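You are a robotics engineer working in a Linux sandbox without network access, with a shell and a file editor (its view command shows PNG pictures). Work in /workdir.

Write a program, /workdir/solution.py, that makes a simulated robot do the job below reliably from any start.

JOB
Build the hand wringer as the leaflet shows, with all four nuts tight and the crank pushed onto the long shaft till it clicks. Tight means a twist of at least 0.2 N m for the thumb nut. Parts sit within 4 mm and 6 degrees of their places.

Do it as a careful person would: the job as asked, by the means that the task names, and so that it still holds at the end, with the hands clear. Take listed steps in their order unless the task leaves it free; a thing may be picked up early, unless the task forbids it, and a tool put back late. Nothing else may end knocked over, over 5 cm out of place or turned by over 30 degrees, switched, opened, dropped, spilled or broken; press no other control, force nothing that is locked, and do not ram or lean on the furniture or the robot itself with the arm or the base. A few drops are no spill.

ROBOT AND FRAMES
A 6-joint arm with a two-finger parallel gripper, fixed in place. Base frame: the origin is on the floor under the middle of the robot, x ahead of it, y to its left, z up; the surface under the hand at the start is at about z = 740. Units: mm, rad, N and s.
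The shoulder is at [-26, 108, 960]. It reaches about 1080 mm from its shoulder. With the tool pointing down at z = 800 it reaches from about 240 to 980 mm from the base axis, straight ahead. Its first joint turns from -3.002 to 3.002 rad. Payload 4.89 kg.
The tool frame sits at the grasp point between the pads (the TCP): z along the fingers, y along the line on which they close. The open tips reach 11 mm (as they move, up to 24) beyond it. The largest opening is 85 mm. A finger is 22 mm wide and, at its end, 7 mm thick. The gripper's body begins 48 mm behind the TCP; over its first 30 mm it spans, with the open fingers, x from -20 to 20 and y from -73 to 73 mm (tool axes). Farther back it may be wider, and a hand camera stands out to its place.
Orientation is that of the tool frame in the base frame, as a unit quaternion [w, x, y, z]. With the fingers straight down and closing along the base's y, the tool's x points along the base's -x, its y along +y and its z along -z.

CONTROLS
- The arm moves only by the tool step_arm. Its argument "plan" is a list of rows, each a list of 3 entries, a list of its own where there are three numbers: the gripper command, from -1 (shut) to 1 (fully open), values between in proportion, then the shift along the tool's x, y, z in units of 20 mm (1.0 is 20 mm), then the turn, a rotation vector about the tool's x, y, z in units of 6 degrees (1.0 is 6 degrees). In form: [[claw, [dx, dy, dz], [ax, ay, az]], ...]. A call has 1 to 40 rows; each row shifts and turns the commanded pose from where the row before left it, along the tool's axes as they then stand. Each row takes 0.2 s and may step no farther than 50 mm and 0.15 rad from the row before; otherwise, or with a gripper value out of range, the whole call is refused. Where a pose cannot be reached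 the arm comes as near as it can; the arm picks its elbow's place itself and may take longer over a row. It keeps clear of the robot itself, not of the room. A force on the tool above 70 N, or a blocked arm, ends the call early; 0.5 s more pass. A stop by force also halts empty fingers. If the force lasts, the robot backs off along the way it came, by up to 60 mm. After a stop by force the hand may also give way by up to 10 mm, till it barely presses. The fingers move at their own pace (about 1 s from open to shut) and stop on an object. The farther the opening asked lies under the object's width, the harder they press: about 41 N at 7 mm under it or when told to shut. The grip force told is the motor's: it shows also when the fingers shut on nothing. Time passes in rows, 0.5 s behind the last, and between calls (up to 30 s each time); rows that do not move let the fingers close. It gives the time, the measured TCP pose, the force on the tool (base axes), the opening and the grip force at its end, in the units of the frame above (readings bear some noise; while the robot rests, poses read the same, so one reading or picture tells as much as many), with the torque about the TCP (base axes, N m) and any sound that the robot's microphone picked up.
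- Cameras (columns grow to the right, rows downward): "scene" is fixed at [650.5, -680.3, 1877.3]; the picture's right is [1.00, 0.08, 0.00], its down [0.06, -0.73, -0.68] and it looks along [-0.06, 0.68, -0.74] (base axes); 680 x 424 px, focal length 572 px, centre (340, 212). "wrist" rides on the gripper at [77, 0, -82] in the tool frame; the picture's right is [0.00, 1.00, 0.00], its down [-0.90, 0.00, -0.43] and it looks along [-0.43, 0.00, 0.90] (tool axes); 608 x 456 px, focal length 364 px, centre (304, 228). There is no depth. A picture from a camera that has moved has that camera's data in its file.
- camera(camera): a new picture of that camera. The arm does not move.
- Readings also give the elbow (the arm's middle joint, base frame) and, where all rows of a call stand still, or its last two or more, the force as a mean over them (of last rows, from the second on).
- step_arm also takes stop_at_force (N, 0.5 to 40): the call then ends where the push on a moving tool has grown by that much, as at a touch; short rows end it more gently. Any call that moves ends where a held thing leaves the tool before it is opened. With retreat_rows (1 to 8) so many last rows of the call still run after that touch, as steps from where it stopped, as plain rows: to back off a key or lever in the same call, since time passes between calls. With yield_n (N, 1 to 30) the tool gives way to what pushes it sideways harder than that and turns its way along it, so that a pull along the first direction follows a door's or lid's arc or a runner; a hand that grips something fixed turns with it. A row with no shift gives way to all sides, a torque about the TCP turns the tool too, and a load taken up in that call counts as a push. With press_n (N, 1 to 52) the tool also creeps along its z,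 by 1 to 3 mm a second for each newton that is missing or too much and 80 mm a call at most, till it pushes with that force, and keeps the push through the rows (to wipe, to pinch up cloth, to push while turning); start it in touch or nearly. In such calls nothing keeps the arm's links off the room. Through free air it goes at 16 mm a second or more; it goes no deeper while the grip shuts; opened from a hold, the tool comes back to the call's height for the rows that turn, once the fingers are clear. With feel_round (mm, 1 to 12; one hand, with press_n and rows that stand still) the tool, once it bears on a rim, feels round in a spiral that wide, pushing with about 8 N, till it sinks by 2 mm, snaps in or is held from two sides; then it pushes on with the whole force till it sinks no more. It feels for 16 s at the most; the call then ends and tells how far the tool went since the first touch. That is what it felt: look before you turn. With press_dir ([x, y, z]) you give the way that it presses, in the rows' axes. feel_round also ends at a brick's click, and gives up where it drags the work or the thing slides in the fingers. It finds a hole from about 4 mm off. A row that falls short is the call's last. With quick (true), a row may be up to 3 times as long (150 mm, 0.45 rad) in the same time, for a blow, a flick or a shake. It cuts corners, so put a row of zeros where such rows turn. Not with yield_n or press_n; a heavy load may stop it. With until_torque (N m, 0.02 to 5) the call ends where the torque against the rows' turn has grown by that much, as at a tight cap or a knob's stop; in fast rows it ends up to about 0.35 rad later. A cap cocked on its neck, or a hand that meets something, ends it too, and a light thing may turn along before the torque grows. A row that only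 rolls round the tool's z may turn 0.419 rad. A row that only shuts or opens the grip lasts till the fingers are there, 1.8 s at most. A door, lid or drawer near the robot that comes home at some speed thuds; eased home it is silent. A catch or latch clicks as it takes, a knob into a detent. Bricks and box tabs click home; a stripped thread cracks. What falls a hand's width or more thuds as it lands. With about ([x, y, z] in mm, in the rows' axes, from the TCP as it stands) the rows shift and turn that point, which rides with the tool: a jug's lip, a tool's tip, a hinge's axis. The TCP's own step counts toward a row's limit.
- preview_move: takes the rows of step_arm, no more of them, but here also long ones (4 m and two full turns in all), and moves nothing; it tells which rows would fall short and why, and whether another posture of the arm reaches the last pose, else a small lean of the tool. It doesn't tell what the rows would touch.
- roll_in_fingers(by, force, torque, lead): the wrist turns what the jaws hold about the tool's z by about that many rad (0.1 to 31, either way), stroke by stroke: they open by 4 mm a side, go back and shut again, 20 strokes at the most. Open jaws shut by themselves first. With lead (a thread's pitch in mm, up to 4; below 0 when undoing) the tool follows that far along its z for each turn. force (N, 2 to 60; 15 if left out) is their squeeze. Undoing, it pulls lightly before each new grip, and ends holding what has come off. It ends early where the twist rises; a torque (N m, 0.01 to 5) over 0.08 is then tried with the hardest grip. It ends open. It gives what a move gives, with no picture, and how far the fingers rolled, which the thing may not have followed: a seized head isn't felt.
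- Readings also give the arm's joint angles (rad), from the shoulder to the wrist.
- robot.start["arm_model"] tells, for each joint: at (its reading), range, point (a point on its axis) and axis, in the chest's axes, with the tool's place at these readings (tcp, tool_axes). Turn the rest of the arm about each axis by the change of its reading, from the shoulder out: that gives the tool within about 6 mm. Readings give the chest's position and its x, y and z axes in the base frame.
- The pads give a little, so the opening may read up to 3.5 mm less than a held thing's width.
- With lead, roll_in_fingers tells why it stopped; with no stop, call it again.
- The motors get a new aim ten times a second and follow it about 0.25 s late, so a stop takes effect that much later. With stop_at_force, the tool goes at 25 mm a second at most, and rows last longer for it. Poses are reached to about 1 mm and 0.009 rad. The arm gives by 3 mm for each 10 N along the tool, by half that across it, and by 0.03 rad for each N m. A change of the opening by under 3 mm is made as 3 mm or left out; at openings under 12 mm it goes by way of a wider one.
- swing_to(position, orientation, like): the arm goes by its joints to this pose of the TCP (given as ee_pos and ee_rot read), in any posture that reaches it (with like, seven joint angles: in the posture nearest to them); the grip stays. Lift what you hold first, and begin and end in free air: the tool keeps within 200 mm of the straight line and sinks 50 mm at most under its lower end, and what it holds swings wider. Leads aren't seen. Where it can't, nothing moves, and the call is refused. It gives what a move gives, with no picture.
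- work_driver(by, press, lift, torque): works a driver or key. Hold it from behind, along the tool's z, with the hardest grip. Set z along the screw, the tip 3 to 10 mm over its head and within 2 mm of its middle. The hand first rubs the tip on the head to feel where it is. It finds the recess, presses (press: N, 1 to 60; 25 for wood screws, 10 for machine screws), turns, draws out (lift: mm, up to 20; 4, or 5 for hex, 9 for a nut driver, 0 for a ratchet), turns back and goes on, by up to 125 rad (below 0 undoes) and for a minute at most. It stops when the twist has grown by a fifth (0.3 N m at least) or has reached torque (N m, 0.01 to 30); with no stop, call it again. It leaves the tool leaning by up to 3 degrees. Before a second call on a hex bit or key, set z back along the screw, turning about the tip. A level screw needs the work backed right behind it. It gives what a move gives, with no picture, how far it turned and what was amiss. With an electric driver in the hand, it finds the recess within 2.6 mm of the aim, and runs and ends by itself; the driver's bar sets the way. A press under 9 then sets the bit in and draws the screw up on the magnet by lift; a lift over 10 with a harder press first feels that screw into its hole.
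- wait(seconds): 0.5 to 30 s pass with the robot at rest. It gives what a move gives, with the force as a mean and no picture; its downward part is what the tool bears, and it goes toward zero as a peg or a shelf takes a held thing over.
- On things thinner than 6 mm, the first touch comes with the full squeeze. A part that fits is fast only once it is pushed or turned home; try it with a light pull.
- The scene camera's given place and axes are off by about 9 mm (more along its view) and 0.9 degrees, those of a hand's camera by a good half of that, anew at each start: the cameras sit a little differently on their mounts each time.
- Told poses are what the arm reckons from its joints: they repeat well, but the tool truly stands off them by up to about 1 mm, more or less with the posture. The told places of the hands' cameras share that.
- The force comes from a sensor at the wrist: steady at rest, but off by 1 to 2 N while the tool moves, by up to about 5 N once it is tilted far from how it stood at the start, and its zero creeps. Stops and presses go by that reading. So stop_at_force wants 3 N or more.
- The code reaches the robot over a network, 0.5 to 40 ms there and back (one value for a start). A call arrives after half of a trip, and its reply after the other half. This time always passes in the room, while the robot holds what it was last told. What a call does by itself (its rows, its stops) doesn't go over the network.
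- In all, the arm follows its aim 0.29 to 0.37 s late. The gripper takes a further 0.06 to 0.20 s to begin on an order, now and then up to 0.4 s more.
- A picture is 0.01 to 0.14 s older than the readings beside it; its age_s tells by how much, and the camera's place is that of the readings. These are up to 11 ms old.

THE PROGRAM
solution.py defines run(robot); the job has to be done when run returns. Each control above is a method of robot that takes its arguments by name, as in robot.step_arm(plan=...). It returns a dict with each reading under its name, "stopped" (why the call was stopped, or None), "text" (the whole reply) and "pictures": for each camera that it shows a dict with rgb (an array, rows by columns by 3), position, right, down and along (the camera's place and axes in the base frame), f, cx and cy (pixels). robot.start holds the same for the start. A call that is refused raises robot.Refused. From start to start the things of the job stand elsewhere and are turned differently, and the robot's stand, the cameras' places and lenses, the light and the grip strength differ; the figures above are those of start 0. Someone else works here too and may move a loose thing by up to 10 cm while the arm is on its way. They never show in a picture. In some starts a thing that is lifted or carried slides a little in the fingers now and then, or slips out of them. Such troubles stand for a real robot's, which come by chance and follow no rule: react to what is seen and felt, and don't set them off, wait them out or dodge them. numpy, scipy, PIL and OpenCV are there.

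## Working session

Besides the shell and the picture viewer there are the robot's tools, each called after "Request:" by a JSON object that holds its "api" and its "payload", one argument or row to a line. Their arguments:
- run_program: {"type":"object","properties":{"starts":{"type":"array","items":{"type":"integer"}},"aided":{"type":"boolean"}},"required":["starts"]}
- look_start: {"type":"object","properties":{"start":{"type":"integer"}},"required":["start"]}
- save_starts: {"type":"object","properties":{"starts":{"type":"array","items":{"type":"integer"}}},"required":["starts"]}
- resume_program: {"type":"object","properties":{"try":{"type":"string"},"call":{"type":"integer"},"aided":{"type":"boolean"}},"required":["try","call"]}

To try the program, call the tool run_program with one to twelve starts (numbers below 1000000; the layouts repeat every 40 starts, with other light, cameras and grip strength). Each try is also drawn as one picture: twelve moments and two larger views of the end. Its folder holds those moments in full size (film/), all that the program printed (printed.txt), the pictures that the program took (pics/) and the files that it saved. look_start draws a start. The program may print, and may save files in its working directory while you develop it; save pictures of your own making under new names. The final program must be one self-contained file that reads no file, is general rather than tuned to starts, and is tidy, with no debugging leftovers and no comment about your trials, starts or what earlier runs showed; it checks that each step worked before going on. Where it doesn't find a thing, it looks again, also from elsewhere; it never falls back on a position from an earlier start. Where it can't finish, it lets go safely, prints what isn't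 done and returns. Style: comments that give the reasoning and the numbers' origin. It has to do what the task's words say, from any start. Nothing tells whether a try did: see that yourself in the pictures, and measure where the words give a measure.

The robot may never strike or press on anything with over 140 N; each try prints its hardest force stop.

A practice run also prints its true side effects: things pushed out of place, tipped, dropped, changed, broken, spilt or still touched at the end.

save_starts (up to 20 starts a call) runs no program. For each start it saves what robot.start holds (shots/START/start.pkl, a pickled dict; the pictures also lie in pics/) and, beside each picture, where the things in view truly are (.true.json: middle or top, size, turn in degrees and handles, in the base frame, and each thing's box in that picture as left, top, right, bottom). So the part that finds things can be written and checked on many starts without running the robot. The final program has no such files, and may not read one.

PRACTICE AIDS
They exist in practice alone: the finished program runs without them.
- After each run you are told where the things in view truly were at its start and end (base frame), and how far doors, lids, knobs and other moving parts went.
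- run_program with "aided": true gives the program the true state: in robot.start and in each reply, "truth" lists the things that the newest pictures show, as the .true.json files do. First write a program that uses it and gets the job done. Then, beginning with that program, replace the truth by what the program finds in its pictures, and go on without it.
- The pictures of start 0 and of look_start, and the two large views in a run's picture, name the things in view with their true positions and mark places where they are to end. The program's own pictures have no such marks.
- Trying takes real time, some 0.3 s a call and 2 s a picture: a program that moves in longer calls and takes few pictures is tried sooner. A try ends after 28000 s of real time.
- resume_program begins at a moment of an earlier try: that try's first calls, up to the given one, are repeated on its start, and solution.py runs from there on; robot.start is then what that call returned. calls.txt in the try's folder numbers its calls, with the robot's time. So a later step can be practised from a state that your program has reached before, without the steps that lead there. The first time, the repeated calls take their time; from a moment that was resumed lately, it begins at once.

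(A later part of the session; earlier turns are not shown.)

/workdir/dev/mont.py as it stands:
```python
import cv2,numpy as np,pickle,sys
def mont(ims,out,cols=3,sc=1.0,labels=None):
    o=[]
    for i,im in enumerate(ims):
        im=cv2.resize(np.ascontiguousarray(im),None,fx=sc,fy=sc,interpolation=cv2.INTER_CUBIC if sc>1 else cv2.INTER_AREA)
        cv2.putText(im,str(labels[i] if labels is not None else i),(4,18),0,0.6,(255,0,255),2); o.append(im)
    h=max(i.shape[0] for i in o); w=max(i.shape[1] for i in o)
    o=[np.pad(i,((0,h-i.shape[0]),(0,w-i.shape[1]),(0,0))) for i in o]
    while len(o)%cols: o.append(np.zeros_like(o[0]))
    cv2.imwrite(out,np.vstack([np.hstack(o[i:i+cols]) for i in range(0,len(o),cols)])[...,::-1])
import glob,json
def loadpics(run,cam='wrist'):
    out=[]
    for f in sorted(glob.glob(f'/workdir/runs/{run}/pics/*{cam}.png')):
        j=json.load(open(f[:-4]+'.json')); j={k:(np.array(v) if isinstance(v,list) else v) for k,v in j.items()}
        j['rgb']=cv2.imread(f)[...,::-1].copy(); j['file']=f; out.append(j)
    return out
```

```bash
cd /workdir && cat src/90_build.py src/99_run.py; cat dev/run_dev.py dev/full.py dev/inject.py
```

```text
# --------------------------------------------------------------------------------------------
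# Building
# --------------------------------------------------------------------------------------------

TIGHT = 0.35  # N m: well over the task's 0.2, and under the 0.5 at which the pads slip


class Slide:
    """The straight way of a held part onto its seat."""

    def __init__(self, arm, seated, axis, part):
        """seated: the tool's pose at its end. part: the part as it will sit there."""
        self.arm, self.seated, self.axis, self.part = arm, seated, axis, part

    def at(self, height):
        return up(self.seated, height, self.axis)

    @property
    def height(self):
        return (self.arm.T[:3, 3] - self.seated[:3, 3]) @ self.axis

    def wiggle(self, radius):
        """Leans on what is in the way with some 6 N and circles, so that the part can slip in."""
        pressed, middle, poses = self.at(self.height - 2), self.part.middle, []
        circle = np.tile(ring((0, 0, 0), self.axis, radius, 8), (3, 1))
        for t, offset in zip(np.linspace(0, 1, len(circle)), circle):
            # The turn is out of step with the circle and moves the part's ends half as far.
            angle = 0.5 * radius / self.part.model.size * np.sin(4.2 * np.pi * t)
            growth = 0.4 + 0.6 * t
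            poses.append(shift(middle + growth * offset) @ turn(self.axis * growth * angle)
                         @ shift(-middle) @ pressed)
        self.arm.follow(poses + [pressed] * 2)

    def work_down(self, height, beyond=0.0):
        """Lowers the part gently to a height. Returns whether it got there."""
        for radius in (1.8, 2.4, 3.5, None):
            self.arm.line(self.at(height - beyond), step=1, stop_at_force=7)
            if self.height < height + 2:
                return True
            if radius:
                self.wiggle(radius)
        return False

    def lower(self, ledges, lowest):
        """Brings the part down, slowly wherever it may catch. Returns whether it got down."""
        for ledge in ledges + [lowest]:
            if self.height > ledge + 9:
                self.arm.line(self.at(ledge + (3 if ledge else 8)), step=5, stop_at_force=10)
            if not self.work_down(max(ledge - 4, lowest), 0 if ledge else 3):
                return False
        return True

    def settle(self):
        """The pan may have come down on a rib. So it is moved to and fro till it meets the ribs,
        which it does once it has dropped in: pushed by the loose fingers across the wall that
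        they straddle, then drawn along that wall."""
        arm, loose, across = self.arm, self.arm.opening, self.seated[:3, 1]
        for direction, opening in ((across, loose), (np.cross(Z, across), 0)):
            start, slack = arm.aim, max(opening - PAN_WALL, 0) / 2
            for way in (direction, -direction):
                arm.set_opening(opening)
                arm.line(shift(way * (slack + 7)) @ start, step=1.5, stop_at_force=5)
                reached = way @ (arm.T - start)[:3, 3]
                arm.line(shift(way * (reached - slack - PAN_PLAY)) @ start)
                arm.set_opening(loose)

    def click_home(self):
        """Works the crank onto its shaft and pushes, 10 N harder each time, till it clicks."""
        self.arm.heard = ""
        if not self.lower([BORE_DEPTH], BORE_DEPTH - 9):
            return False
        for _ in range(4):  # beyond 40 N the hub slides in the fingers
            self.arm.line(self.at(min(self.height, 0) - 18), step=1, stop_at_force=10)
            if "snap" in self.arm.heard or "click" in self.arm.heard:
                self.arm.line(self.at(self.height - 1.5))  # a last 5 N, so that it is fully home
                self.arm.line(self.at(self.height))
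                return True
        return False


class Builder(Handler):
    tight = False  # whether all four nuts are

    # ---- putting a part in ----

    def marks_for(self, place, goal, tool):
        """What the part goes onto, and the tool's poses from which the camera sees that."""
        F = self.frame.T
        if place.kind == "pan" or place.kind in ROLLERS:  # ribs and grooves take up a millimetre
            return [], []
        if place.kind == "crank":
            return [Thing("shaft end", F @ shift((SHAFT_END, 0, LEVEL["crank"])))], []
        if place.kind == "buffer":
            marks = [min((thing for thing in self.things if thing.kind == "upper block"),
                         key=lambda thing: gap(thing.T, goal)[0])]
            nearest = 0
        else:
            holes = carry(goal, [centre for centre, _, _ in self.held.model.holes])
            tips = [tip for tip in carry(F, grid((-STUD_X, STUD_X), (-STUD_Y, STUD_Y), [STUD_TOP]))
                    if np.linalg.norm((holes - tip)[:, :2], axis=1).min() < 3]
            along = carry(inv(tool), tips)[:, 0]
            nearest = along.max()
            marks = [Thing("stud tip", pose(F[:3, :3], tip))
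                     for tip, x in zip(tips, along) if x > nearest - 5]
        # The tool stands aside along its x, which brings the nearest stud or pin out of the part's shade.
        wanted = {"top bar": 50, "buffer": 30, "nut": 35}.get(place.kind, 58)
        return marks, [tool @ shift(offset) for offset in (X * (nearest - wanted), Y * 24, -Y * 24)]

    def sight(self, place, goal):
        """Looks at the held part and its place in one picture, so that the arm's and the camera's
        errors cancel. Returns the way in."""
        axis = self.axis_of(place)
        tool = up(goal @ inv(self.in_hand), place.above, axis)
        marks, stands = self.marks_for(place, goal, tool)
        room = self.room().using(self.arm.width, self.held.model, self.in_hand)
        self.go(next((T for T in stands if room.is_clear(T, 6)), tool))
        view = self.picture()
        self.measure(view)
        hiding = [self.held] + ([self.frame] if place.kind == "buffer" else [])
        freedom = (2, 2, 2 * (place.kind == "crank"), 0, 0, 0)  # the roller has play along its axis
        fits = [(mark, *fit(mark.model, mark.T, [view], hiding, 2.0, freedom)) for mark in marks]
        offsets = [T[:3, 3] - mark.T[:3, 3] for mark, T, score in fits if score > 0.45]
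        offset = np.mean(offsets, 0) if offsets else np.zeros(3)
        seated = shift(offset) @ goal @ inv(self.in_hand)
        if not self.can_put(self.room().using(self.hold.width + 8), place, seated, leeway=3.5):
            raise Trouble(f"the {place.kind} has shifted too far in the fingers")
        return Slide(self.arm, seated, axis, Thing(place.kind, goal))

    def put_on(self, place, goal):
        """Brings the held part onto its seat, lets go and draws back. Returns the way it went."""
        arm = self.arm
        for _ in range(3):
            slide = self.sight(place, goal)
            self.go(slide.at(place.above))
            try:
                if (slide.click_home() if place.kind == "crank"
                        else slide.lower(place.ledges, self.lowest(place, slide.seated))):
                    break
                arm.line(slide.at(place.above), step=5)
            except Slip:  # it may well have dropped into its place; the check will tell
                if place.kind == "crank":
                    raise
                break
        else:
            raise Trouble(f"the {place.name} does not go on")
        self.held.T = self.frame.T @ place.T if place.kind == "crank" else goal  # a crank swings down
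        self.let_go()
        if place.kind == "pan":
            slide.settle()
        arm.line(self.way_out(place, slide.seated), step=12)
        return slide

    def is_seated(self, place, thing, goal):
        """Finds a part that was put in, on its seat or stuck on the way there."""
        seat, views = up(goal, THREAD * (place.kind == "nut")), [self.picture()]
        for heading in (50, -50, None):
            heights = [0] if heading else np.arange(0, place.above - 10, 5)
            T, score = best_of(fit(thing.model, up(seat, height), views, self.others(thing), 2.0,
                                   (2, 2, 5, 0.03, 0.03, 0.03)) for height in heights)
            raised = (carry(T, thing.model.corners) - carry(seat, thing.model.corners))[:, 2]
            on_rib = place.kind == "pan" and max(raised.max(), np.ptp(raised)) > RIB_HEIGHT / 2
            # The task allows 4 mm and 6 degrees, and the frame is located to about 1 mm.
            if score > SURE and np.all(np.less(gap(seat, T), (3, rad(4)))) and not on_rib:
                thing.T = goal
                return True
            if heading:
                views += self.look_at(seat[:3, 3], yaw_of(self.frame.T) + rad(90 + heading), 300)
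        if score < (SURE if place.kind == "nut" else FOUND - 0.1):
            self.strike_off(thing)
            raise Trouble(f"the {place.name} is not at its place")
        thing.T = T
        return False

    def take_back(self, place, thing, slide):
        """Grips a part that has stuck and lifts it off again, if the fingers get at it."""
        arm, offset = self.arm, twist(slide.part.T, thing.T)[:3]
        offset[2] = max(offset[2], self.lowest(place, slide.seated))
        above = shift(offset * (1, 1, 0)) @ slide.at(place.above)
        arm.opening = self.hold.width + 10
        self.go(above)
        if arm.line(shift(offset) @ slide.seated, step=3, stop_at_force=8):
            self.shut_on(thing, self.hold)
        arm.line(above, step=5)

    def fill(self, place):
        """Fetches a part and puts it in its place, anew if it does not come down on its seat."""
        goal = self.fetch(place)
        thing = self.held
        for attempt in range(3):
            if self.held:
                slide = self.put_on(place, goal)
            # The crank has clicked; it is looked at when it has swung out.
            place.done = place.kind == "crank" or self.is_seated(place, thing, goal)
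            if place.done or attempt == 2:  # then the parts that follow may still press it down
                break
            self.take_back(place, thing, slide)
        thing.loose, place.thing = False, thing

    # ---- the nuts ----

    def stroke_for(self, place):
        """(the angle, the nut's pose at its start, the hold) of the longest stroke on a nut.

        The hand turns about the stud, so it may lean as the reach demands; roll_in_fingers could
        only turn about the tool's own axis.
        """
        room, seat = self.room(place.thing).using(36), self.frame.T @ place.T
        step, best = rad(5), (0, None, None)
        for lean in LEANS[abs(LEANS) < rad(31)]:
            hold = Hold(Z * 11, Y, 24.0, lean, spare=12)
            free = [all(room.is_clear(up(seat @ turn(-Z * i * step) @ hold.T, h), 1.5) for h in (0, 30))
                    for i in range(72)]
            for first in range(72):  # 285 degrees at most, which the wrist can turn without unwinding
                count = next((i for i in range(58) if not free[(first + i) % 72]), 58) - 1
                if count * step > best[0]:
                    best = count * step, seat @ turn(-Z * first * step), hold
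            if best[0] > rad(90):
                break
        if best[0] < rad(20):
            raise Trouble(f"the {place.name} cannot be turned")
        return best

    def screw(self, place, angle, firmly):
        """Turns a nut on by an angle, stroke by stroke. Returns the angle after which it was
        tight, or None."""
        arm, start = self.arm, place.turned
        span, seat, hold = self.stroke_for(place)
        if firmly and place.flats is not None:
            # The pads find a flat every 45 degrees. Begun on one, the hand's turn is the nut's.
            skip = (yaw_of(seat @ hold.T) - place.flats) % rad(45)
            if span - skip > rad(30):
                span, seat = span - skip, seat @ turn(-Z * skip)
        # A pure roll may be three times as fast as other rows. But the stop by torque comes late
        # in fast rows, and counts from the call's start; so a firm stroke is slow, and one call long.
        fast = 0.13 if hold.lean else 0.39
        step = 0.05 if firmly else fast
        strokes = int(np.ceil(angle / min(span, (Arm.MAX_ROWS - 4) * step)))

        def way(first, last, step):  # the buffers give by about a millimetre
            height = max(THREAD - PITCH * place.turned / (2 * np.pi), -1)
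            return [up(seat @ turn(-Z * yaw) @ hold.T, height)
                    for yaw in np.r_[spaced([first], [last], step)[:, 0], last]]

        arm.opening, grip = hold.opening, way(0, 0, step)[0]
        self.go(up(grip, 25))
        if not arm.line(grip, step=4, stop_at_force=8):
            arm.line(up(grip, 25))
            raise Trouble(f"the fingers do not get onto the {place.name}")
        for stroke in range(strokes):
            if stroke:
                arm.follow(way(angle / strokes, 0, fast))
            idle = arm.torque[2]
            arm.set_opening(0 if firmly else hold.width - 3)
            # Pads that shut beside a flat already twist the nut, one way or the other.
            before, twisted = arm.T, arm.torque[2] - idle
            arm.follow(way(0, angle / strokes, step), until_torque=max(TIGHT - twisted, 0.15))
            turned = -rotvec(arm.T @ inv(before))[2]
            place.turned += turned if turned > -0.2 else turned + 2 * np.pi
            # Weak pads may slip before the stop; the twist that they keep up then counts.
            tight = "torque" in (arm.stopped or "") or arm.torque[2] - idle > TIGHT - 0.05
            place.flats = yaw_of(arm.T) + rad(7) * tight  # less the pads' give
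            gripped = abs(arm.width - hold.width) < 3 and arm.squeeze > 5
            arm.set_opening(hold.opening)
            if tight or not gripped:
                break
        arm.line(up(arm.aim, 30))
        if not gripped:
            raise Trouble(f"the {place.name} is not felt between the fingers")
        return place.turned - start if tight else None

    def tighten(self, nuts):
        """Goes round crosswise, a good quarter turn at a time, until no nut gives any more: each
        one that is tightened presses the buffer together and so eases its neighbour."""
        firm_rounds = 0
        for _ in range(16):
            angles = [self.persist(self.screw, place, 1.75, True) for place in nuts]
            firm_rounds = 0 if None in angles else firm_rounds + 1
            self.tight = firm_rounds > 0
            if firm_rounds > 4 or (firm_rounds > 1 and max(angles) < rad(22)):
                return

    # ---- the crank ----

    def find_crank(self, place):
        """Looks at the crank on its shaft; returns its angle from hanging straight down."""
        F, crank, views = self.frame.T, place.thing, []
        seat = F @ place.T
        for heading in (160, 110, 210):
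            views += self.look_at(carry(seat, X * 30), yaw_of(F) + rad(heading), 300)
            T, score = best_of(fit(crank.model, seat @ turn(X * angle), views, self.others(crank), 4.0,
                                   (3, 2, 2, 0.2, 0.02, 0.02)) for angle in rad(np.arange(0, 360, 12)))
            if score > FOUND and gap(seat, T)[0] < 5:
                crank.T, angle = T, rotvec(inv(seat) @ T)[0]
                place.done = abs(angle) < rad(5)
                return angle
        place.done = False
        raise Trouble("the crank is not seen on its shaft")

    def hang_crank(self, place):
        """The leaflet shows the crank hanging down, but friction stops its swing some degrees
        short. The half-open fingers lead its handle the rest of the way."""
        arm, angle = self.arm, self.find_crank(place)
        if abs(angle) < rad(3):
            return
        room = self.room(place.thing).using(45)
        handle = [carry(self.frame.T @ place.T @ turn(X * a), (HUB_LENGTH + 40, 0, -CRANK_THROW))
                  for a in spaced([angle], [0], 0.06)[:, 0]]
        for lean, side in itertools.product(LEANS[:7], (-1, 1)):
            hold = pose(self.frame.T[:3, :3], (0, 0, 0)) @ Hold(np.zeros(3), side * Y, 21, lean, -20).T
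            way = [shift(point) @ hold for point in handle]
            if all(room.is_clear(T, 2) for T in way + [back(way[0], 50), back(way[-1], 50)]):
                arm.opening = 45
                self.go(back(way[0], 50))
                if arm.line(way[0], step=5, stop_at_force=6):
                    arm.set_opening(26)
                    arm.follow(way + way[-1:] * 2, stop_at_force=10)
                    arm.set_opening(21.5)
                    arm.set_opening(45)
                arm.line(back(arm.aim, 50))
                if abs(self.find_crank(place)) > rad(4):
                    raise Trouble("the crank does not hang straight down")
                return

    # ---- the whole job ----

    def persist(self, step, *arguments):
        """Does a step; after trouble it frees the hand and tries again. A slip comes by chance
        and says little about the next attempt, so it counts half."""
        patience = 10
        while True:
            try:
                self.free_hand()
                return step(*arguments)
            except Trouble as trouble:
                patience -= 1 if isinstance(trouble, Slip) else 2
                if patience <= 0:
                    raise
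                print(f"Trying again, since {trouble}.")

    def run_down(self, place):
        """Spins a nut down till it is a quarter turn short of the bar."""
        angle = 2 * np.pi * (THREAD / PITCH - 0.25)
        self.screw(place, max(angle - place.turned, 0.1), firmly=False)

    def build(self):
        self.persist(self.survey)
        nuts = [place for place in self.places if place.kind == "nut"]
        for place in self.places:
            self.persist(self.fill, place)
            if place in nuts:
                self.persist(self.run_down, place)
            if place is nuts[-1]:
                self.tighten(nuts)
        self.persist(self.hang_crank, self.places[-1])

    def withdraw(self):
        """Lets go of what is held, on the table or else on what lies below, and takes the hand up."""
        arm = self.arm
        with contextlib.suppress(Trouble):
            self.free_hand()
        with contextlib.suppress(Trouble):
            if self.held:
                arm.line(up(arm.aim, self.table - arm.aim[2, 3]), step=3, stop_at_force=5)
                self.let_go()
                arm.line(back(arm.aim, 45))
            self.go(self.room().raised(arm.aim, self.table + STUD_TOP + 100))

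    def undone(self):
        return ([f"the {place.name} is not in its place" for place in self.places if not place.done]
                + ["the nuts are not tight"] * (not self.tight))
def run(robot):
    builder = Builder(robot)
    try:
        builder.build()
    except Trouble as trouble:
        print(f"Stopping, since {trouble}.")
    builder.withdraw()
    undone = builder.undone()
    print("Not done: " + "; ".join(undone) + "." if undone else "The wringer is built.")
import pickle,time,os
LOG=open('log.txt','w')
def log(*a,**k):
    print(*a,file=LOG,flush=True,**k)
np.set_printoptions(precision=2,suppress=True,linewidth=170)
class Spy:
    def __init__(s,r): s.r=r; s.start=r.start; s.Refused=r.Refused; s.n=0; s.pics=0; SPY.append(s)
    def __getattr__(s,name):
        f=getattr(s.r,name)
        def g(**k):
            o=f(**k); s.n+=1
            if name=='camera': s.pics+=1; log(f'#{s.n} camera {s.pics}'); return o
            kk={a:b for a,b in k.items() if a!='plan'}
            extra=[l for l in o['text'].split('\n') if not l.startswith(('clock','ee_','contact_force','torque:','grip_width','finger_force','joint','elbow','chest','mean force'))]
            extra=' | '.join(extra).replace('the force on the tool changed by as much as was asked; the commanded pose now lies on the row\'s line, as far along as the tool got','F')
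            log(f'#{s.n} t{o["clock"]:.0f}',name[:4],len(k.get('plan',[])),kk or '',np.round(o['ee_pos'],1),'F',np.round(o.get('mean force') or o['contact_force'],1),'M',np.round(o['torque'],2),'w',o['grip_width'],o['finger_force'],extra,end=' ' if name=='step_arm' else '\n')
            return o
        return g
_print=print
def print(*a,**k):
    if 'file' in k: return _print(*a,**k)
    log(*a)
    if not str(a[0]).startswith(' '): _print(f'[{SPY[0].n if SPY else 0}]',*a)
SPY=[]
def overlay(view,things,sc=1.5):
    im=cv2.resize(view.rgb,None,fx=sc,fy=sc,interpolation=cv2.INTER_CUBIC)
    for model,T,others in things:
        c=Contour(model,T,view,others,0.3)
        if len(c.place):
            for p,q in zip(c.pixels,c.pull(T,0.25)[1]):
                cv2.circle(im,tuple(np.round(((p+0.5)*sc-0.5)*16).astype(int)),12,(0,255,255) if q>0.4 else (255,0,255),-1,cv2.LINE_AA,4)
    return im
_fit=fit; _picture=Bench.picture; SHOT={}; FITS={}
def fit(model,T,views,others=(),*a,**k):
    T2,sc=_fit(model,T,views,others,*a,**k)
    if len(views)==1 and hasattr(views[0],'no'):
        n=views[0].no; [FITS.pop(k) for k in list(FITS) if k!=n]; name=[kk for kk,m in MODELS.items() if m is model]
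        FITS.setdefault(n,[]).append((model,T2,[copy.copy(o) for o in others]))
        log('      fit',n,name,round(sc,2),'d',np.round(views[0].tool[:3,:3].T@(T2[:3,3]-T[:3,3]),2),np.round(np.degrees(views[0].tool[:3,:3].T@rotvec(T2@inv(T))),2))
        cv2.imwrite(f'fit{n:03d}.jpg',overlay(views[0],FITS[n])[...,::-1])
    return T2,sc
def picture(self):
    v=_picture(self); v.no=self.robot.pics
    pickle.dump(dict(rgb=v.rgb,told=v.told,tool=v.tool,opening=v.opening,focal=v.focal,centre=v.centre,error=v.mount.error),open(f'v{self.robot.pics:03d}.pkl','wb'))
    return v
Bench.picture=picture
def save_state(b,name):
    places=b.places
    th=[(t.kind,t.T,t.loose) for t in b.things]
    pickle.dump(dict(n=b.robot.n,things=th,error=b.mount.error,table=b.table,off=b.off_table.data,lens=b.lens,K=b.arm.kinematics.__dict__,aim=b.arm.aim,opening=b.arm.opening,
       turned=[p.turned for p in places],places=[b.things.index(p.thing) if p.thing in b.things else None for p in places]),open(name,'wb'))
    log('STATE',name,'after call',b.robot.n)
def load_state(robot,path):
    d=pickle.load(open(path,'rb')); b=Builder.__new__(Builder); b.robot=robot
    a=Arm.__new__(Arm); a.robot=robot; a.kinematics=Kinematics.__new__(Kinematics); a.kinematics.__dict__.update(d['K']); a.read(robot.start); a.aim=d["aim"]; a.doubt=np.diag(Arm.NOISE**2)/6; a.opening=d['opening']; a.grasp=None; a.heard=''; b.arm=a
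    b.mount=Mount(); b.mount.error=d['error']; b.table=d['table']; b.off_table=cKDTree(d['off']); b.lens=d['lens']; b.floor=None; b.held=b.in_hand=b.lost_at=None; b.failed=[]
    b.things=[]
    for k,T,l in d['things']:
        t=Thing(k,T); t.loose=l; b.things.append(t)
    b.frame=[t for t in b.things if t.kind=='frame'][0]; places=leaflet_order()
    for p,i in zip(places,d['places']): p.thing=None if i is None else b.things[i]; p.done=i is not None
    for p,t in zip(places,d.get('turned',[])): p.turned=t
    b.places=places; robot.n=d['n']; return b
_read=Arm.read; _follow=Arm.follow
def follow(self,poses,**k):
    r=_follow(self,poses,**k); log('err',np.round(self.T[:3,3]-self.aim[:3,3],1),np.round(np.degrees(rotvec(self.T@inv(self.aim))),1)); return r
Arm.follow=follow

_fill=Builder.fill; _tighten=Builder.tighten
def fill(self,place):
    i=self.places.index(place)
    if not os.path.exists(f'state{i}.pkl'): save_state(self,f'state{i}.pkl')
    log('=====',place.name); return _fill(self,place)
def tighten(self,nuts):
    save_state(self,'state_tighten.pkl'); return _tighten(self,nuts)
Builder.fill=fill; Builder.tighten=tighten
_take=Builder.take
def take(self,thing,T,hold):
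    log('  TAKE',thing.kind,np.round((inv(self.frame.T)@T)[:3,3]),'lean',round(np.degrees(hold.lean)),'across',hold.across,'cost',round(hold.cost,2))
    r=_take(self,thing,T,hold)
    if not r: print('take failed',thing.kind)
    return r
Builder.take=take
_set_down=Builder.set_down
def set_down(self,spot):
    print('set down',self.held.kind,np.round((inv(self.frame.T)@spot)[:2,3])); return _set_down(self,spot)
Builder.set_down=set_down

_seated=Builder.is_seated; _best=best_of; LAST=[None]
def best_of(f):
    LAST[0]=_best(f); return LAST[0]
def is_seated(self,place,thing,goal):
    seat=up(goal,THREAD*(place.kind=='nut')); n=self.robot.pics
    try: r=_seated(self,place,thing,goal)
    finally:
        T,s=LAST[0]; log('   check',place.name,np.round(twist(seat,T)[:3],1),np.round(np.degrees(twist(seat,T)[3:]),1),round(s,2),'views',self.robot.pics-n)
    if not r: print('not seated',place.name,np.round(twist(seat,T)[:3],1),round(np.degrees(gap(seat,T)[1]),1),round(s,2))
    return r
Builder.is_seated=is_seated
_screw=Builder.screw
def screw(self,place,angle,firmly):
    r=_screw(self,place,angle,firmly); log('   screw',place.name,r and round(np.degrees(r)),round(place.turned/2/np.pi,2)); return r
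Builder.screw=screw
_fc=Builder.find_crank
def find_crank(self,place):
    try: return _fc(self,place)
    finally:
        T,s=LAST[0]; seat=self.frame.T@place.T; print('crank',np.round((inv(seat)@T)[:3,3],1),round(np.degrees(rotvec(inv(seat)@T)[0]),1),round(s,2))
Builder.find_crank=find_crank
_measure=Builder.measure
def measure(self,view):
    T0=self.held.T; _measure(self,view); T=self.held.T
    log('   MEASURE',self.held.kind,np.round(view.tool[:3,:3].T@(T[:3,3]-T0[:3,3]),1),np.round(np.degrees(view.tool[:3,:3].T@rotvec(T@inv(T0))),1),round(LAST[0][1],2))
Builder.measure=measure
_wiggle=Slide.wiggle
def wiggle(self,radius):
    log('   WIGGLE',self.part.kind,radius,round(self.height,1)); _wiggle(self,radius)
Slide.wiggle=wiggle
_fa=Bench.find_again
def find_again(self):
    m=self.missing(); old=list(self.things); n=self.robot.pics; _fa(self)
    new=[(t.kind,np.round((inv(self.frame.T)@t.T)[:3,3]).tolist(),round(np.degrees(np.arccos(min(t.T[2,2],1))))) for t in self.things if t not in old]
    print('looked for',m,'pics',n+1,self.robot.pics,'found',new,'missing',self.missing())
Bench.find_again=find_again
_run=run
def run(robot):
    import traceback
    t=time.process_time()
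    try: _run(Spy(robot))
    except Exception: _print(traceback.format_exc()[-900:])
    _print('calls',SPY[0].n,'pics',SPY[0].pics,'cpu',round(time.process_time()-t))
# dev: practise the recovery by letting parts go in mid-carry
CHANCE={**dict.fromkeys(KIT,0.25),'drive roller':0.8,'pressure roller':0.8,'top bar':0.9,'crank':1.0,'pan':0.6,'lower block':0.5}
G=[None]; SEEN=set(); _go=Bench.go
def go(self,T):
    if G[0] is None: G[0]=np.random.default_rng(int(abs(self.first_view.rgb.astype(int).sum()))%100000)
    if self.held and self.arm.grasp and gap(self.arm.aim,T)[0]>120 and T[2,3]>self.table+90:
        key=sum(p.thing is not None for p in self.places)
        if key not in SEEN:
            SEEN.add(key)
            way=self.way_to(T)
            if way and G[0].random()<CHANCE[self.held.kind]:
                k=int(G[0].integers(1,len(way)-1)); arm=self.arm
                if k>30: arm.follow(way[:k-10]); way=way[k-10:]; k=10
                way=way[:k+3]; raw=self.robot.r.step_arm
                class R:
                    Refused=self.robot.Refused
                    def step_arm(s,plan,**o):
                        for row in plan[k:]: row[0]=min(1,2*(self.hold.width+14)/85-1)
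                        return self.robot.step_arm(plan=plan,**o)
                arm.robot=R(); arm.grasp=None
                try: arm.follow(way)
                finally: arm.robot=self.robot
                arm.opening=min(self.hold.width+14,85)
                print('DROP',self.held.kind,np.round((inv(self.frame.T)@way[min(k+1,len(way)-1)]@self.in_hand)[:3,3]))
                raise Slip('it was dropped')
    return _go(self,T)
Bench.go=go
```

```bash
cd /workdir && cat dev/lib.py dev/sub.py dev/dry.py; ls runs | tail -40; for d in runs/028*; do echo == $d; cat $d/printed.txt | cut -c1-220; done
```

```text
import glob,pickle,sys,time,json
sys.path.insert(0,'/workdir/dev')
for f in sorted(glob.glob('/workdir/src/*.py')):
    exec(compile(open(f).read(),f,'exec'))
from mont import mont
np.set_printoptions(precision=2,suppress=True,linewidth=170)
SURVEYS=[0,3,4,6,12,13,16,26,29,30,34,37]
def load_survey(s):
    d=pickle.load(open(f'/workdir/runs/010_start{s}/survey.pkl','rb'))
    mount=Mount(); vs=[]
    for v in d['views']:
        T=v['told']
        pic=dict(rgb=v['rgb'],right=T[:3,0],down=T[:3,1],along=T[:3,2],position=T[:3,3],f=None,cx=304,cy=228)
        st=pickle.load(open(f'/workdir/shots/{s}/start.pkl','rb')) if not vs else st
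        w=st['pictures']['wrist']; pic.update(f=w['f'],cx=w['cx'],cy=w['cy'])
        vs.append(View(pic,mount,v['tool'],v['opening']))
    return d['F'],vs,mount,st
def truth(s):
    out={}
    for c in ('scene','wrist'):
        j=json.load(open(f'/workdir/shots/{s}/pics/000_{c}.true.json'))
        yield j
NAMES={'lower bearing block':'lower block','middle bearing block':'middle block','upper bearing block':'upper block','rubber buffer':'buffer','thumb nut':'nut','drip pan':'pan','wringer crank':'crank'}
def true_things(s):
    out=[]
    for j in truth(s):
        for t in j['things']:
            k=NAMES.get(t['name'],t['name'])
            if any(o[0]==k and np.linalg.norm(o[1]-t['centre'])<5 for o in out): continue
            out.append((k,np.array(t['centre']),t['yaw']))
    return out
def true_pose(k,c,yaw):
    if k in BLOCKS: return flat(c[0],c[1],740,rad(yaw+90))
    if k in ROLLERS: return flat(c[0],c[1],768,rad(yaw+90))
    return flat(c[0],c[1],740,rad(yaw))
def scatter(groups,pairs,out,lim):
    cols=[(255,0,0),(0,160,0),(0,0,255),(200,140,0),(200,0,200),(0,170,170),(0,0,0),(130,130,130),(120,60,0),(255,120,120)]
    ims=[]
    for a,b in pairs:
        im=np.full((600,600,3),255,np.uint8)
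        f=lambda x,y:(int((x-lim[a][0])/(lim[a][1]-lim[a][0])*600),int(600-(y-lim[b][0])/(lim[b][1]-lim[b][0])*600))
        for g in np.arange(-3,3.1,0.5):
            cv2.line(im,f(g,-9),f(g,9),(225,225,225) if g else (150,150,150)); cv2.line(im,f(-9,g),f(9,g),(225,225,225) if g else (150,150,150))
            cv2.putText(im,str(g),(f(g,0)[0],595),0,0.4,(0,0,0)); cv2.putText(im,str(g),(2,f(0,g)[1]),0,0.4,(0,0,0))
        for i,(k,r) in enumerate(groups.items()):
            cv2.putText(im,k,(470,15+14*i),0,0.45,cols[i%10])
            for p in r: cv2.circle(im,f(p[a],p[b]),2,cols[i%10],-1)
        ims.append(im)
    mont(ims,out,len(ims))
def overlay(view,things,sc=2,others=()):
    im=cv2.resize(view.rgb,None,fx=sc,fy=sc,interpolation=cv2.INTER_CUBIC)
    for th in things:
        c=Contour(th.model,th.T,view,[o for o in others if o is not th],0.3)
        if len(c.place):
            sure=c.pull(th.T,0.25)[1]
            for p,q in zip(c.pixels,sure):
                cv2.circle(im,tuple(np.round(((p+0.5)*sc-0.5)*16).astype(int)),12,(0,255,255) if q>0.4 else (255,0,255),-1,cv2.LINE_AA,4)
    return im
def closeups():
    x,S=pickle.load(open('/workdir/dev/ba0.pkl','rb')); m=Mount(); m.error=shift(x[:3])@turn(x[3:6])
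    nominal=None; vs=[]
    for p in S:
        v=View(p,m); v.tool=v.told@inv(NOMINAL); v.opening=85; vs.append(v)
    return vs,m
_st=pickle.load(open('/workdir/shots/5/start.pkl','rb')); _w,_x,_y,_z=_st['ee_rot']
NOMINAL=inv(pose(Rotation.from_quat([_x,_y,_z,_w]).as_matrix(),_st['ee_pos']))@View(_st['pictures']['wrist']).told
def load_view(run,n):
    d=pickle.load(open(f'/workdir/runs/{run}/v{n:03d}.pkl','rb')); T=d['told']; m=Mount(); m.error=d['error']
    pic=dict(rgb=d['rgb'],right=T[:3,0],down=T[:3,1],along=T[:3,2],position=T[:3,3],f=d['focal'],cx=d['centre'][0]+.5,cy=d['centre'][1]+.5)
    return View(pic,m,d['tool'],d['opening'])
def load_things(run,n):
    d=pickle.load(open(f'/workdir/runs/{run}/state{n}.pkl','rb')); return [Thing(k,T) for k,T,l in d['things']]
def sub(path, old, new, count=1):
    s=open(path).read(); assert s.count(old)>=1, (path, old); open(path,'w').write(s.replace(old,new,count))
"""Planner dry run: ideal robot, no pictures.  usage: dry.py state0.pkl ..."""
from lib import *
import os,traceback
class Fake:
    class Refused(Exception): pass
def blank(d):
    b=Builder.__new__(Builder); a=Arm.__new__(Arm); a.robot=b.robot=Fake(); a.kinematics=Kinematics.__new__(Kinematics); a.kinematics.__dict__.update(d['K'])
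    a.T=a.aim=d['aim']; a.opening=a.width=85; a.grasp=None; a.heard='snap'; a.stopped=None; a.squeeze=30; a.torque=np.zeros(3); a.force=np.zeros(3); b.arm=a; a.rows=0; a.bad=[]
    b.table=d['table']; b.lens=d['lens']; b.floor=None; b.held=b.in_hand=b.lost_at=None; b.failed=[]; b.things=[]
    for k,T,l in d['things']:
        t=Thing(k,T); t.loose=l; b.things.append(t)
    b.frame=[t for t in b.things if t.kind=='frame'][0]; b.off_table=cKDTree(d['off'] if 'off' in d else carry(b.frame.T,grid(np.arange(-700,700,15),[-285,-300,-330],[0]))); b.places=leaflet_order(); b.notes=[]; return b
def follow(self,poses,**k):
    for A,B in zip([self.aim]+poses,poses):
        d,ang=gap(A,B); st=inv(A)@B; roll=d<1e-6 and np.linalg.norm(rotvec(st)[:2])<1e-8
        if d>50 or ang>(0.419 if roll else 0.15): self.bad.append(f'row {d:.0f} {ang:.2f}')
        if self.kinematics.joints(B,0.09) is None: self.bad.append('reach '+'/'.join(f.name for f in traceback.extract_stack()[-5:-1])+str(np.round(self.kinematics.joints(B,0.5),2) if self.kinematics.joints(B,0.5) is not None else ''))
    self.rows+=len(poses)+3; self.T=self.aim=poses[-1]; self.heard='snap'; self.width=self.opening if self.opening>self.hw else self.hw
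    self.stopped='torque' if k.get('until_torque') and self.opening==0 else None
    return True
Arm.follow=follow; Arm.hw=0
def picture(self):
    if self.held: self.held.T=self.arm.T@self.in_hand
Bench.picture=picture; Bench.shows=lambda s,v,t:unit((s.arm.T@s.lens)[:3,3]-t.middle)[2]>0.55; Bench.check_way_up=lambda *a:None; Bench.review=lambda s,v:None; Handler.measure=lambda s,v:None
import lib; lib.fit=lambda m,T,*a,**k:(T,0.9)
_take=Handler.take
def take(self,thing,T,hold):
    self.arm.hw=hold.width
    if hold.cost>0.45: self.notes.append(f'{thing.kind}:{np.degrees(hold.lean):.0f}°')
    return _take(self,thing,T,hold)
Handler.take=take
_sd=Handler.set_down
def set_down(self,spot):
    self.notes.append(f'MOVE {self.held.kind}'); _sd(self,spot)
Handler.set_down=set_down
_sf=Builder.stroke_for
def stroke_for(self,place):
    r=_sf(self,place); self.arm.hw=24; n=f'span{np.degrees(r[0]):.0f}/{np.degrees(r[2].lean):.0f}'
    if r[2].lean or r[0]<rad(200): self.notes+=[n]*(n not in self.notes)
    return r
Builder.stroke_for=stroke_for
_low=Route.low; STAT=[]
def low(self,inland):
    t=time.process_time(); r=_low(self,inland); A,B=self.A,self.B; room=self.room
    if A[2,3]<=room.lowered(A,A[:3,3],70)[2,3]:
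        if r is None: STAT.append(f'NOLOW({time.process_time()-t:.0f}s)')
        else:
            h=np.array([T[2,3]-room.lowered(T,T[:3,3],0)[2,3] for T in r+[B]]); lowr=int((h<80).sum()); foot=(r+[B])[max(lowr-1,0)]
            STAT.append(f'{lowr}/{len(h)-lowr}:{np.linalg.norm((foot-B)[:2,3]):.0f}e{inland(foot[:3,3]):.0f}'+(f'({time.process_time()-t:.0f}s)' if time.process_time()-t>1 else ''))
    return r
Route.low=low
Builder.survey=lambda s:None
def tighten(self,nuts):
    for _ in range(2): [self.screw(p,1.75,True) for p in nuts]
    self.tight=True
Builder.tighten=tighten
def dry(d,name,prepare=None):
    b=blank(d); t=time.process_time()
    if prepare: prepare(b)
    Builder.persist=lambda s,f,*a:f(*a)
    try: b.build(); b.withdraw(); r='ok'
    except Trouble as e: r='FAIL '+str(e)
    print(name,r,b.notes,set(b.arm.bad) or '','rows',b.arm.rows,'cpu',round(time.process_time()-t),*(STAT if os.environ.get('V') else [x for x in STAT if '(' in x]),flush=True); STAT.clear(); return b
if __name__=='__main__':
    for f in sys.argv[1:]: dry(pickle.load(open(f,'rb')),f.split('/')[-2] if 'state' in f else f)
017_start4
018_start4
019_start4
020_start4
021_start4
022_start1
022_start2
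022_start3
022_start7
023_start45
023_start53
023_start56
023_start57
023_start58
023_start61
023_start62
023_start66
023_start69
023_start70
023_start76
023_start77
024_start5
025_start5
026_start101
026_start109
026_start110
026_start116
026_start52
026_start93
026_start96
026_start98
027_start1
027_start12
027_start7
028_start121
028_start124
028_start127
028_start130
028_start133
028_start136
== runs/028_start121
[56] DROP lower block [ -87. -171.   71.]
[56] Trying again, since it was dropped.
[63] looked for ['lower block'] pics 13 15 found [('lower block', [-111.0, -185.0, 0.0], 0)] missing []
[111] DROP drive roller [-34. -83.  93.]
[111] Trying again, since it was dropped.
[118] looked for ['drive roller'] pics 23 25 found [('drive roller', [-22.0, -135.0, 22.0], 0), ('middle block', [-96.0, -173.0, 0.0], 0), ('buffer', [48.0, -174.0, 0.0], 0), ('nut', [1.0, -174.0, 0.0], 0)] missing []
[142] DROP middle block [-56.  96. 215.]
[142] Trying again, since it was dropped.
[149] looked for ['middle block'] pics 30 32 found [('middle block', [-2.0, 95.0, 14.0], 86)] missing []
[169] Trying again, since no hold on the middle block is in reach.
[169] Trying again, since no hold on the middle block is in reach.
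[169] Trying again, since no hold on the middle block is in reach.
[169] Trying again, since no hold on the middle block is in reach.
[169] Stopping, since no hold on the middle block is in reach.
[170] Not done: the right middle block is not in its place; the pressure roller is not in its place; the left upper block is not in its place; the right upper block is not in its place; the left buffer is not in its plac
calls 170 pics 35 cpu 60
== runs/028_start124
[57] DROP lower block [-102. -215.   70.]
[57] Trying again, since it was dropped.
[64] looked for ['lower block'] pics 13 15 found [('lower block', [-109.0, -221.0, 0.0], 0)] missing []
[114] DROP drive roller [ -9. -21. 230.]
[114] Trying again, since it was dropped.
[155] looked for ['drive roller'] pics 23 42 found [('middle block', [-199.0, -251.0, 0.0], 0), ('buffer', [614.0, 323.0, 13.0], 21)] missing ['drive roller', 'middle block', 'upper block']
[155] Trying again, since the drive roller is not found.
[189] looked for ['drive roller', 'middle block', 'upper block'] pics 43 59 found [] missing ['drive roller', 'middle block', 'upper block']
[189] Trying again, since the drive roller is not found.
[223] looked for ['drive roller', 'middle block', 'upper block'] pics 60 76 found [] missing ['drive roller', 'middle block', 'upper block']
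[223] Trying again, since the drive roller is not found.
[257] looked for ['drive roller', 'middle block', 'upper block'] pics 77 93 found [] missing ['drive roller', 'middle block', 'upper block']
[257] Trying again, since the drive roller is not found.
[291] looked for ['drive roller', 'middle block', 'upper block'] pics 94 110 found [] missing ['drive roller', 'middle block', 'upper block']
[291] Stopping, since the drive roller is not found.
[292] Not done: the drive roller is not in its place; the left middle block is not in its place; the right middle block is not in its place; the pressure roller is not in its place; the left upper block is not in its pla
calls 292 pics 110 cpu 163
== runs/028_start127
[25] DROP pan [-0.  0. 83.]
[25] Trying again, since it was dropped.
[66] looked for ['pan'] pics 10 29 found [] missing ['pan']
[66] Trying again, since the pan is not found.
[100] looked for ['pan'] pics 30 46 found [] missing ['pan']
[100] Trying again, since the pan is not found.
[134] looked for ['pan'] pics 47 63 found [] missing ['pan']
[134] Trying again, since the pan is not found.
[168] looked for ['pan'] pics 64 80 found [] missing ['pan']
[168] Trying again, since the pan is not found.
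[202] looked for ['pan'] pics 81 97 found [] missing ['pan']
[202] Stopping, since the pan is not found.
[203] Not done: the drip pan is not in its place; the left lower block is not in its place; the right lower block is not in its place; the drive roller is not in its place; the left middle block is not in its place; the 
calls 203 pics 97 cpu 85
== runs/028_start130
[23] set down pan [ 500. -125.]
[39] DROP pan [-0. -0. 83.]
[39] Trying again, since it was dropped.
[80] looked for ['pan'] pics 12 31 found [] missing ['pan']
[80] Trying again, since the pan is not found.
[114] looked for ['pan'] pics 32 48 found [] missing ['pan']
[114] Trying again, since the pan is not found.
[148] looked for ['pan'] pics 49 65 found [] missing ['pan']
[148] Trying again, since the pan is not found.
[182] looked for ['pan'] pics 66 82 found [] missing ['pan']
[182] Trying again, since the pan is not found.
[216] looked for ['pan'] pics 83 99 found [] missing ['pan']
[216] Stopping, since the pan is not found.
[217] Not done: the drip pan is not in its place; the left lower block is not in its place; the right lower block is not in its place; the drive roller is not in its place; the left middle block is not in its place; the 
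calls 217 pics 99 cpu 92
== runs/028_start133
[27] set down buffer [ 200. -125.]
[43] DROP pan [255.  72.  85.]
[43] Trying again, since it was dropped.
[50] looked for ['pan'] pics 13 15 found [('pan', [251.0, 103.0, 0.0], 0)] missing []
[112] DROP lower block [ 96.  -0. 224.]
[112] Trying again, since it was dropped.
[119] looked for ['lower block'] pics 23 25 found [('lower block', [96.0, -17.0, 8.0], 4)] missing []
[119] Trying again, since no hold on the lower block is in reach.
[119] Trying again, since no hold on the lower block is in reach.
[119] Trying again, since no hold on the lower block is in reach.
[119] Trying again, since no hold on the lower block is in reach.
[119] Stopping, since no hold on the lower block is in reach.
[120] Not done: the right lower block is not in its place; the drive roller is not in its place; the left middle block is not in its place; the right middle block is not in its place; the pressure roller is not in its pl
calls 120 pics 25 cpu 55
== runs/028_start136
[25] set down upper block [ -25. -125.]
[40] DROP pan [272.  37.  73.]
[40] Trying again, since it was dropped.
[47] looked for ['pan'] pics 13 15 found [('pan', [277.0, 62.0, 0.0], 0)] missing []
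[88] DROP lower block [-30.  31.  80.]
[88] Trying again, since it was dropped.
[129] looked for ['lower block'] pics 20 39 found [] missing ['lower block']
[184] looked for ['lower block'] pics 43 59 found [] missing ['lower block']
[184] Trying again, since the lower block is not found.
[218] looked for ['lower block'] pics 60 76 found [] missing ['lower block']
[218] Trying again, since the lower block is not found.
[252] looked for ['lower block'] pics 77 93 found [] missing ['lower block']
[252] Trying again, since the lower block is not found.
[286] looked for ['lower block'] pics 94 110 found [] missing ['lower block']
[286] Trying again, since the lower block is not found.
[320] looked for ['lower block'] pics 111 127 found [] missing ['lower block']
[320] Stopping, since the lower block is not found.
[321] Not done: the right lower block is not in its place; the drive roller is not in its place; the left middle block is not in its place; the right middle block is not in its place; the pressure roller is not in its pl
calls 321 pics 127 cpu 170
```

```bash
cd /workdir && for d in runs/022* runs/023* runs/026*; do echo "== $d: $(grep -c 'left the fingers' $d/printed.txt) slips; $(tail -2 $d/printed.txt | head -1 | cut -c1-90)"; grep -h -B1 -E "left the tool" $d/log.txt | grep -E "left the tool" | sed -E 's/ F \[.*//' | cut -c1-120; done; grep -h -m1 "left the tool" runs/026*/log.txt | head -2
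```

```text
== runs/022_start1: 0 slips; [303] set down buffer [250.  30.]
== runs/022_start2: 2 slips; [214] Trouble: the part has left the fingers.
#59 t144 step 7  [551.  351.3 802.3]
#214 t512 step 32  [481.2 226.7 949.8]
== runs/022_start3: 0 slips; [211] Giving up: the pan is not found.
== runs/022_start7: 0 slips; [1984] take failed crank
== runs/023_start45: 0 slips; 
== runs/023_start53: 0 slips; [23] set down buffer [ 100. -200.]
== runs/023_start56: 0 slips; [25] set down upper block [ 425. -200.]
== runs/023_start57: 2 slips; [1447] The wringer is built.
#181 t531 step 40  [628.6 320.6 850.6]
#293 t901 step 7  [402.1 667.4 801.1]
== runs/023_start58: 0 slips; [39] not seated drip pan [ 1.1 -2.1  5.9] 3.6 0.8
== runs/023_start61: 0 slips; [216] looked for ['middle block'] pics 52 68 found [] missing ['middle block']
== runs/023_start62: 1 slips; [291] Trying again, since the fingers did not get hold of the top bar.
#140 t423 step 40  [ 651.2  478.5 1028.1]
== runs/023_start66: 1 slips; [30] looked for ['pan'] pics 10 12 found [('pan', [332.0, 173.0, 0.0], 0)] missing []
#23 t60 step 7  [973.8 370.1 806.6]
== runs/023_start69: 0 slips; [39] looked for ['upper block'] pics 14 16 found [('upper block', [71.0, 117.0, 0.0], 0)] 
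== runs/023_start70: 1 slips; [2831] The wringer is built.
#316 t964 step 39  [ 868.9  127.8 1028.4]
== runs/023_start76: 1 slips; [87] Trying again, since the part has left the fingers.
#87 t248 step 40  [861.1  54.3 954.2]
== runs/023_start77: 5 slips; [505] Not done: the back right nut is not in its place; the front left nut is not in its p
#56 t150 step 8  [523.1 456.  804.5]
#341 t1038 step 29  [ 805.6  333.5 1030.7]
#372 t1116 step 23  [634.5 373.2 992.2]
#387 t1153 step 23  [632.5 372.9 900.4]
#416 t1226 step 24  [604.9 378.9 993. ]
== runs/026_start101: 0 slips; [846] The wringer is built.
== runs/026_start109: 0 slips; [851] The wringer is built.
== runs/026_start110: 0 slips; [973] The wringer is built.
== runs/026_start116: 0 slips; [780] The wringer is built.
== runs/026_start52: 3 slips; [603] Not done: the crank is not in its place; the nuts are not tight.
#213 t512 step 40  [578.1 293.5 822.4]
#465 t1130 step 39  [546.8 446.5 951.6]
#480 t1165 step 40  [343.  578.  802.9]
== runs/026_start93: 5 slips; [678] Not done: the crank is not in its place; the nuts are not tight.
#295 t715 step 40  [711.4 317.6 800.3]
#359 t870 step 27  [824.4 434.  940. ]
#439 t1056 step 35  [756.2 349.  801.6]
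#454 t1090 step 34  [811.4 397.4 802.1]
#533 t1282 step 36  [609.3 489.5 836.4]
#545 t1310 step 1  [527.  512.6 766.3]
== runs/026_start96: 6 slips; [585] Not done: the back right nut is not in its place; the front left nut is not in its p
#101 t231 step 8  [501.6 405.6 802.8]
#172 t402 step 8  [685.8 641.4 820.3]
#225 t543 step 40  [379.2 739.7 837.1]
#264 t637 step 40  [416.  566.3 844.8]
#304 t740 step 13 {'stop_at_force': 7} [778.4 396.1 921. ]
#380 t916 step 40  [696.7 266.5 802.6]
#455 t1104 step 7  [756.  262.7 802.5]
#583 t1415 step 40  [741.9 260.3 918.8]
== runs/026_start98: 7 slips; [1407] The wringer is built.
#190 t436 step 31  [630.3 330.1 837.7]
#281 t662 step 37  [638.2 452.4 838. ]
#798 t1614 step 30  [627.1 433.6 838. ]
#847 t1775 step 7  [827.2 494.8 802.9]
#1046 t2294 step 32  [919.  432.2 804.2]
#1074 t2382 step 1  [767.9 242.7 767.2]
#1090 t2416 step 7  [743.9 258.9 803.3]
#213 t512 step 40  [578.1 293.5 822.4] F [ 0.1 -0.5  0.5] M [0.06 0.06 0.03] w 0.0 29.5 stopped in row 38: the held thing left the tool; the commanded pose is now the measured one Trying again, since the part has left the fingers.
#295 t715 step 40  [711.4 317.6 800.3] F [-0.7  0.3  0. ] M [-0.03 -0.08 -0.01] w 16.4 0.1 stopped in row 6: the held thing left the tool; the commanded pose is now the measured one Trying again, since the part has left the fingers.
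```

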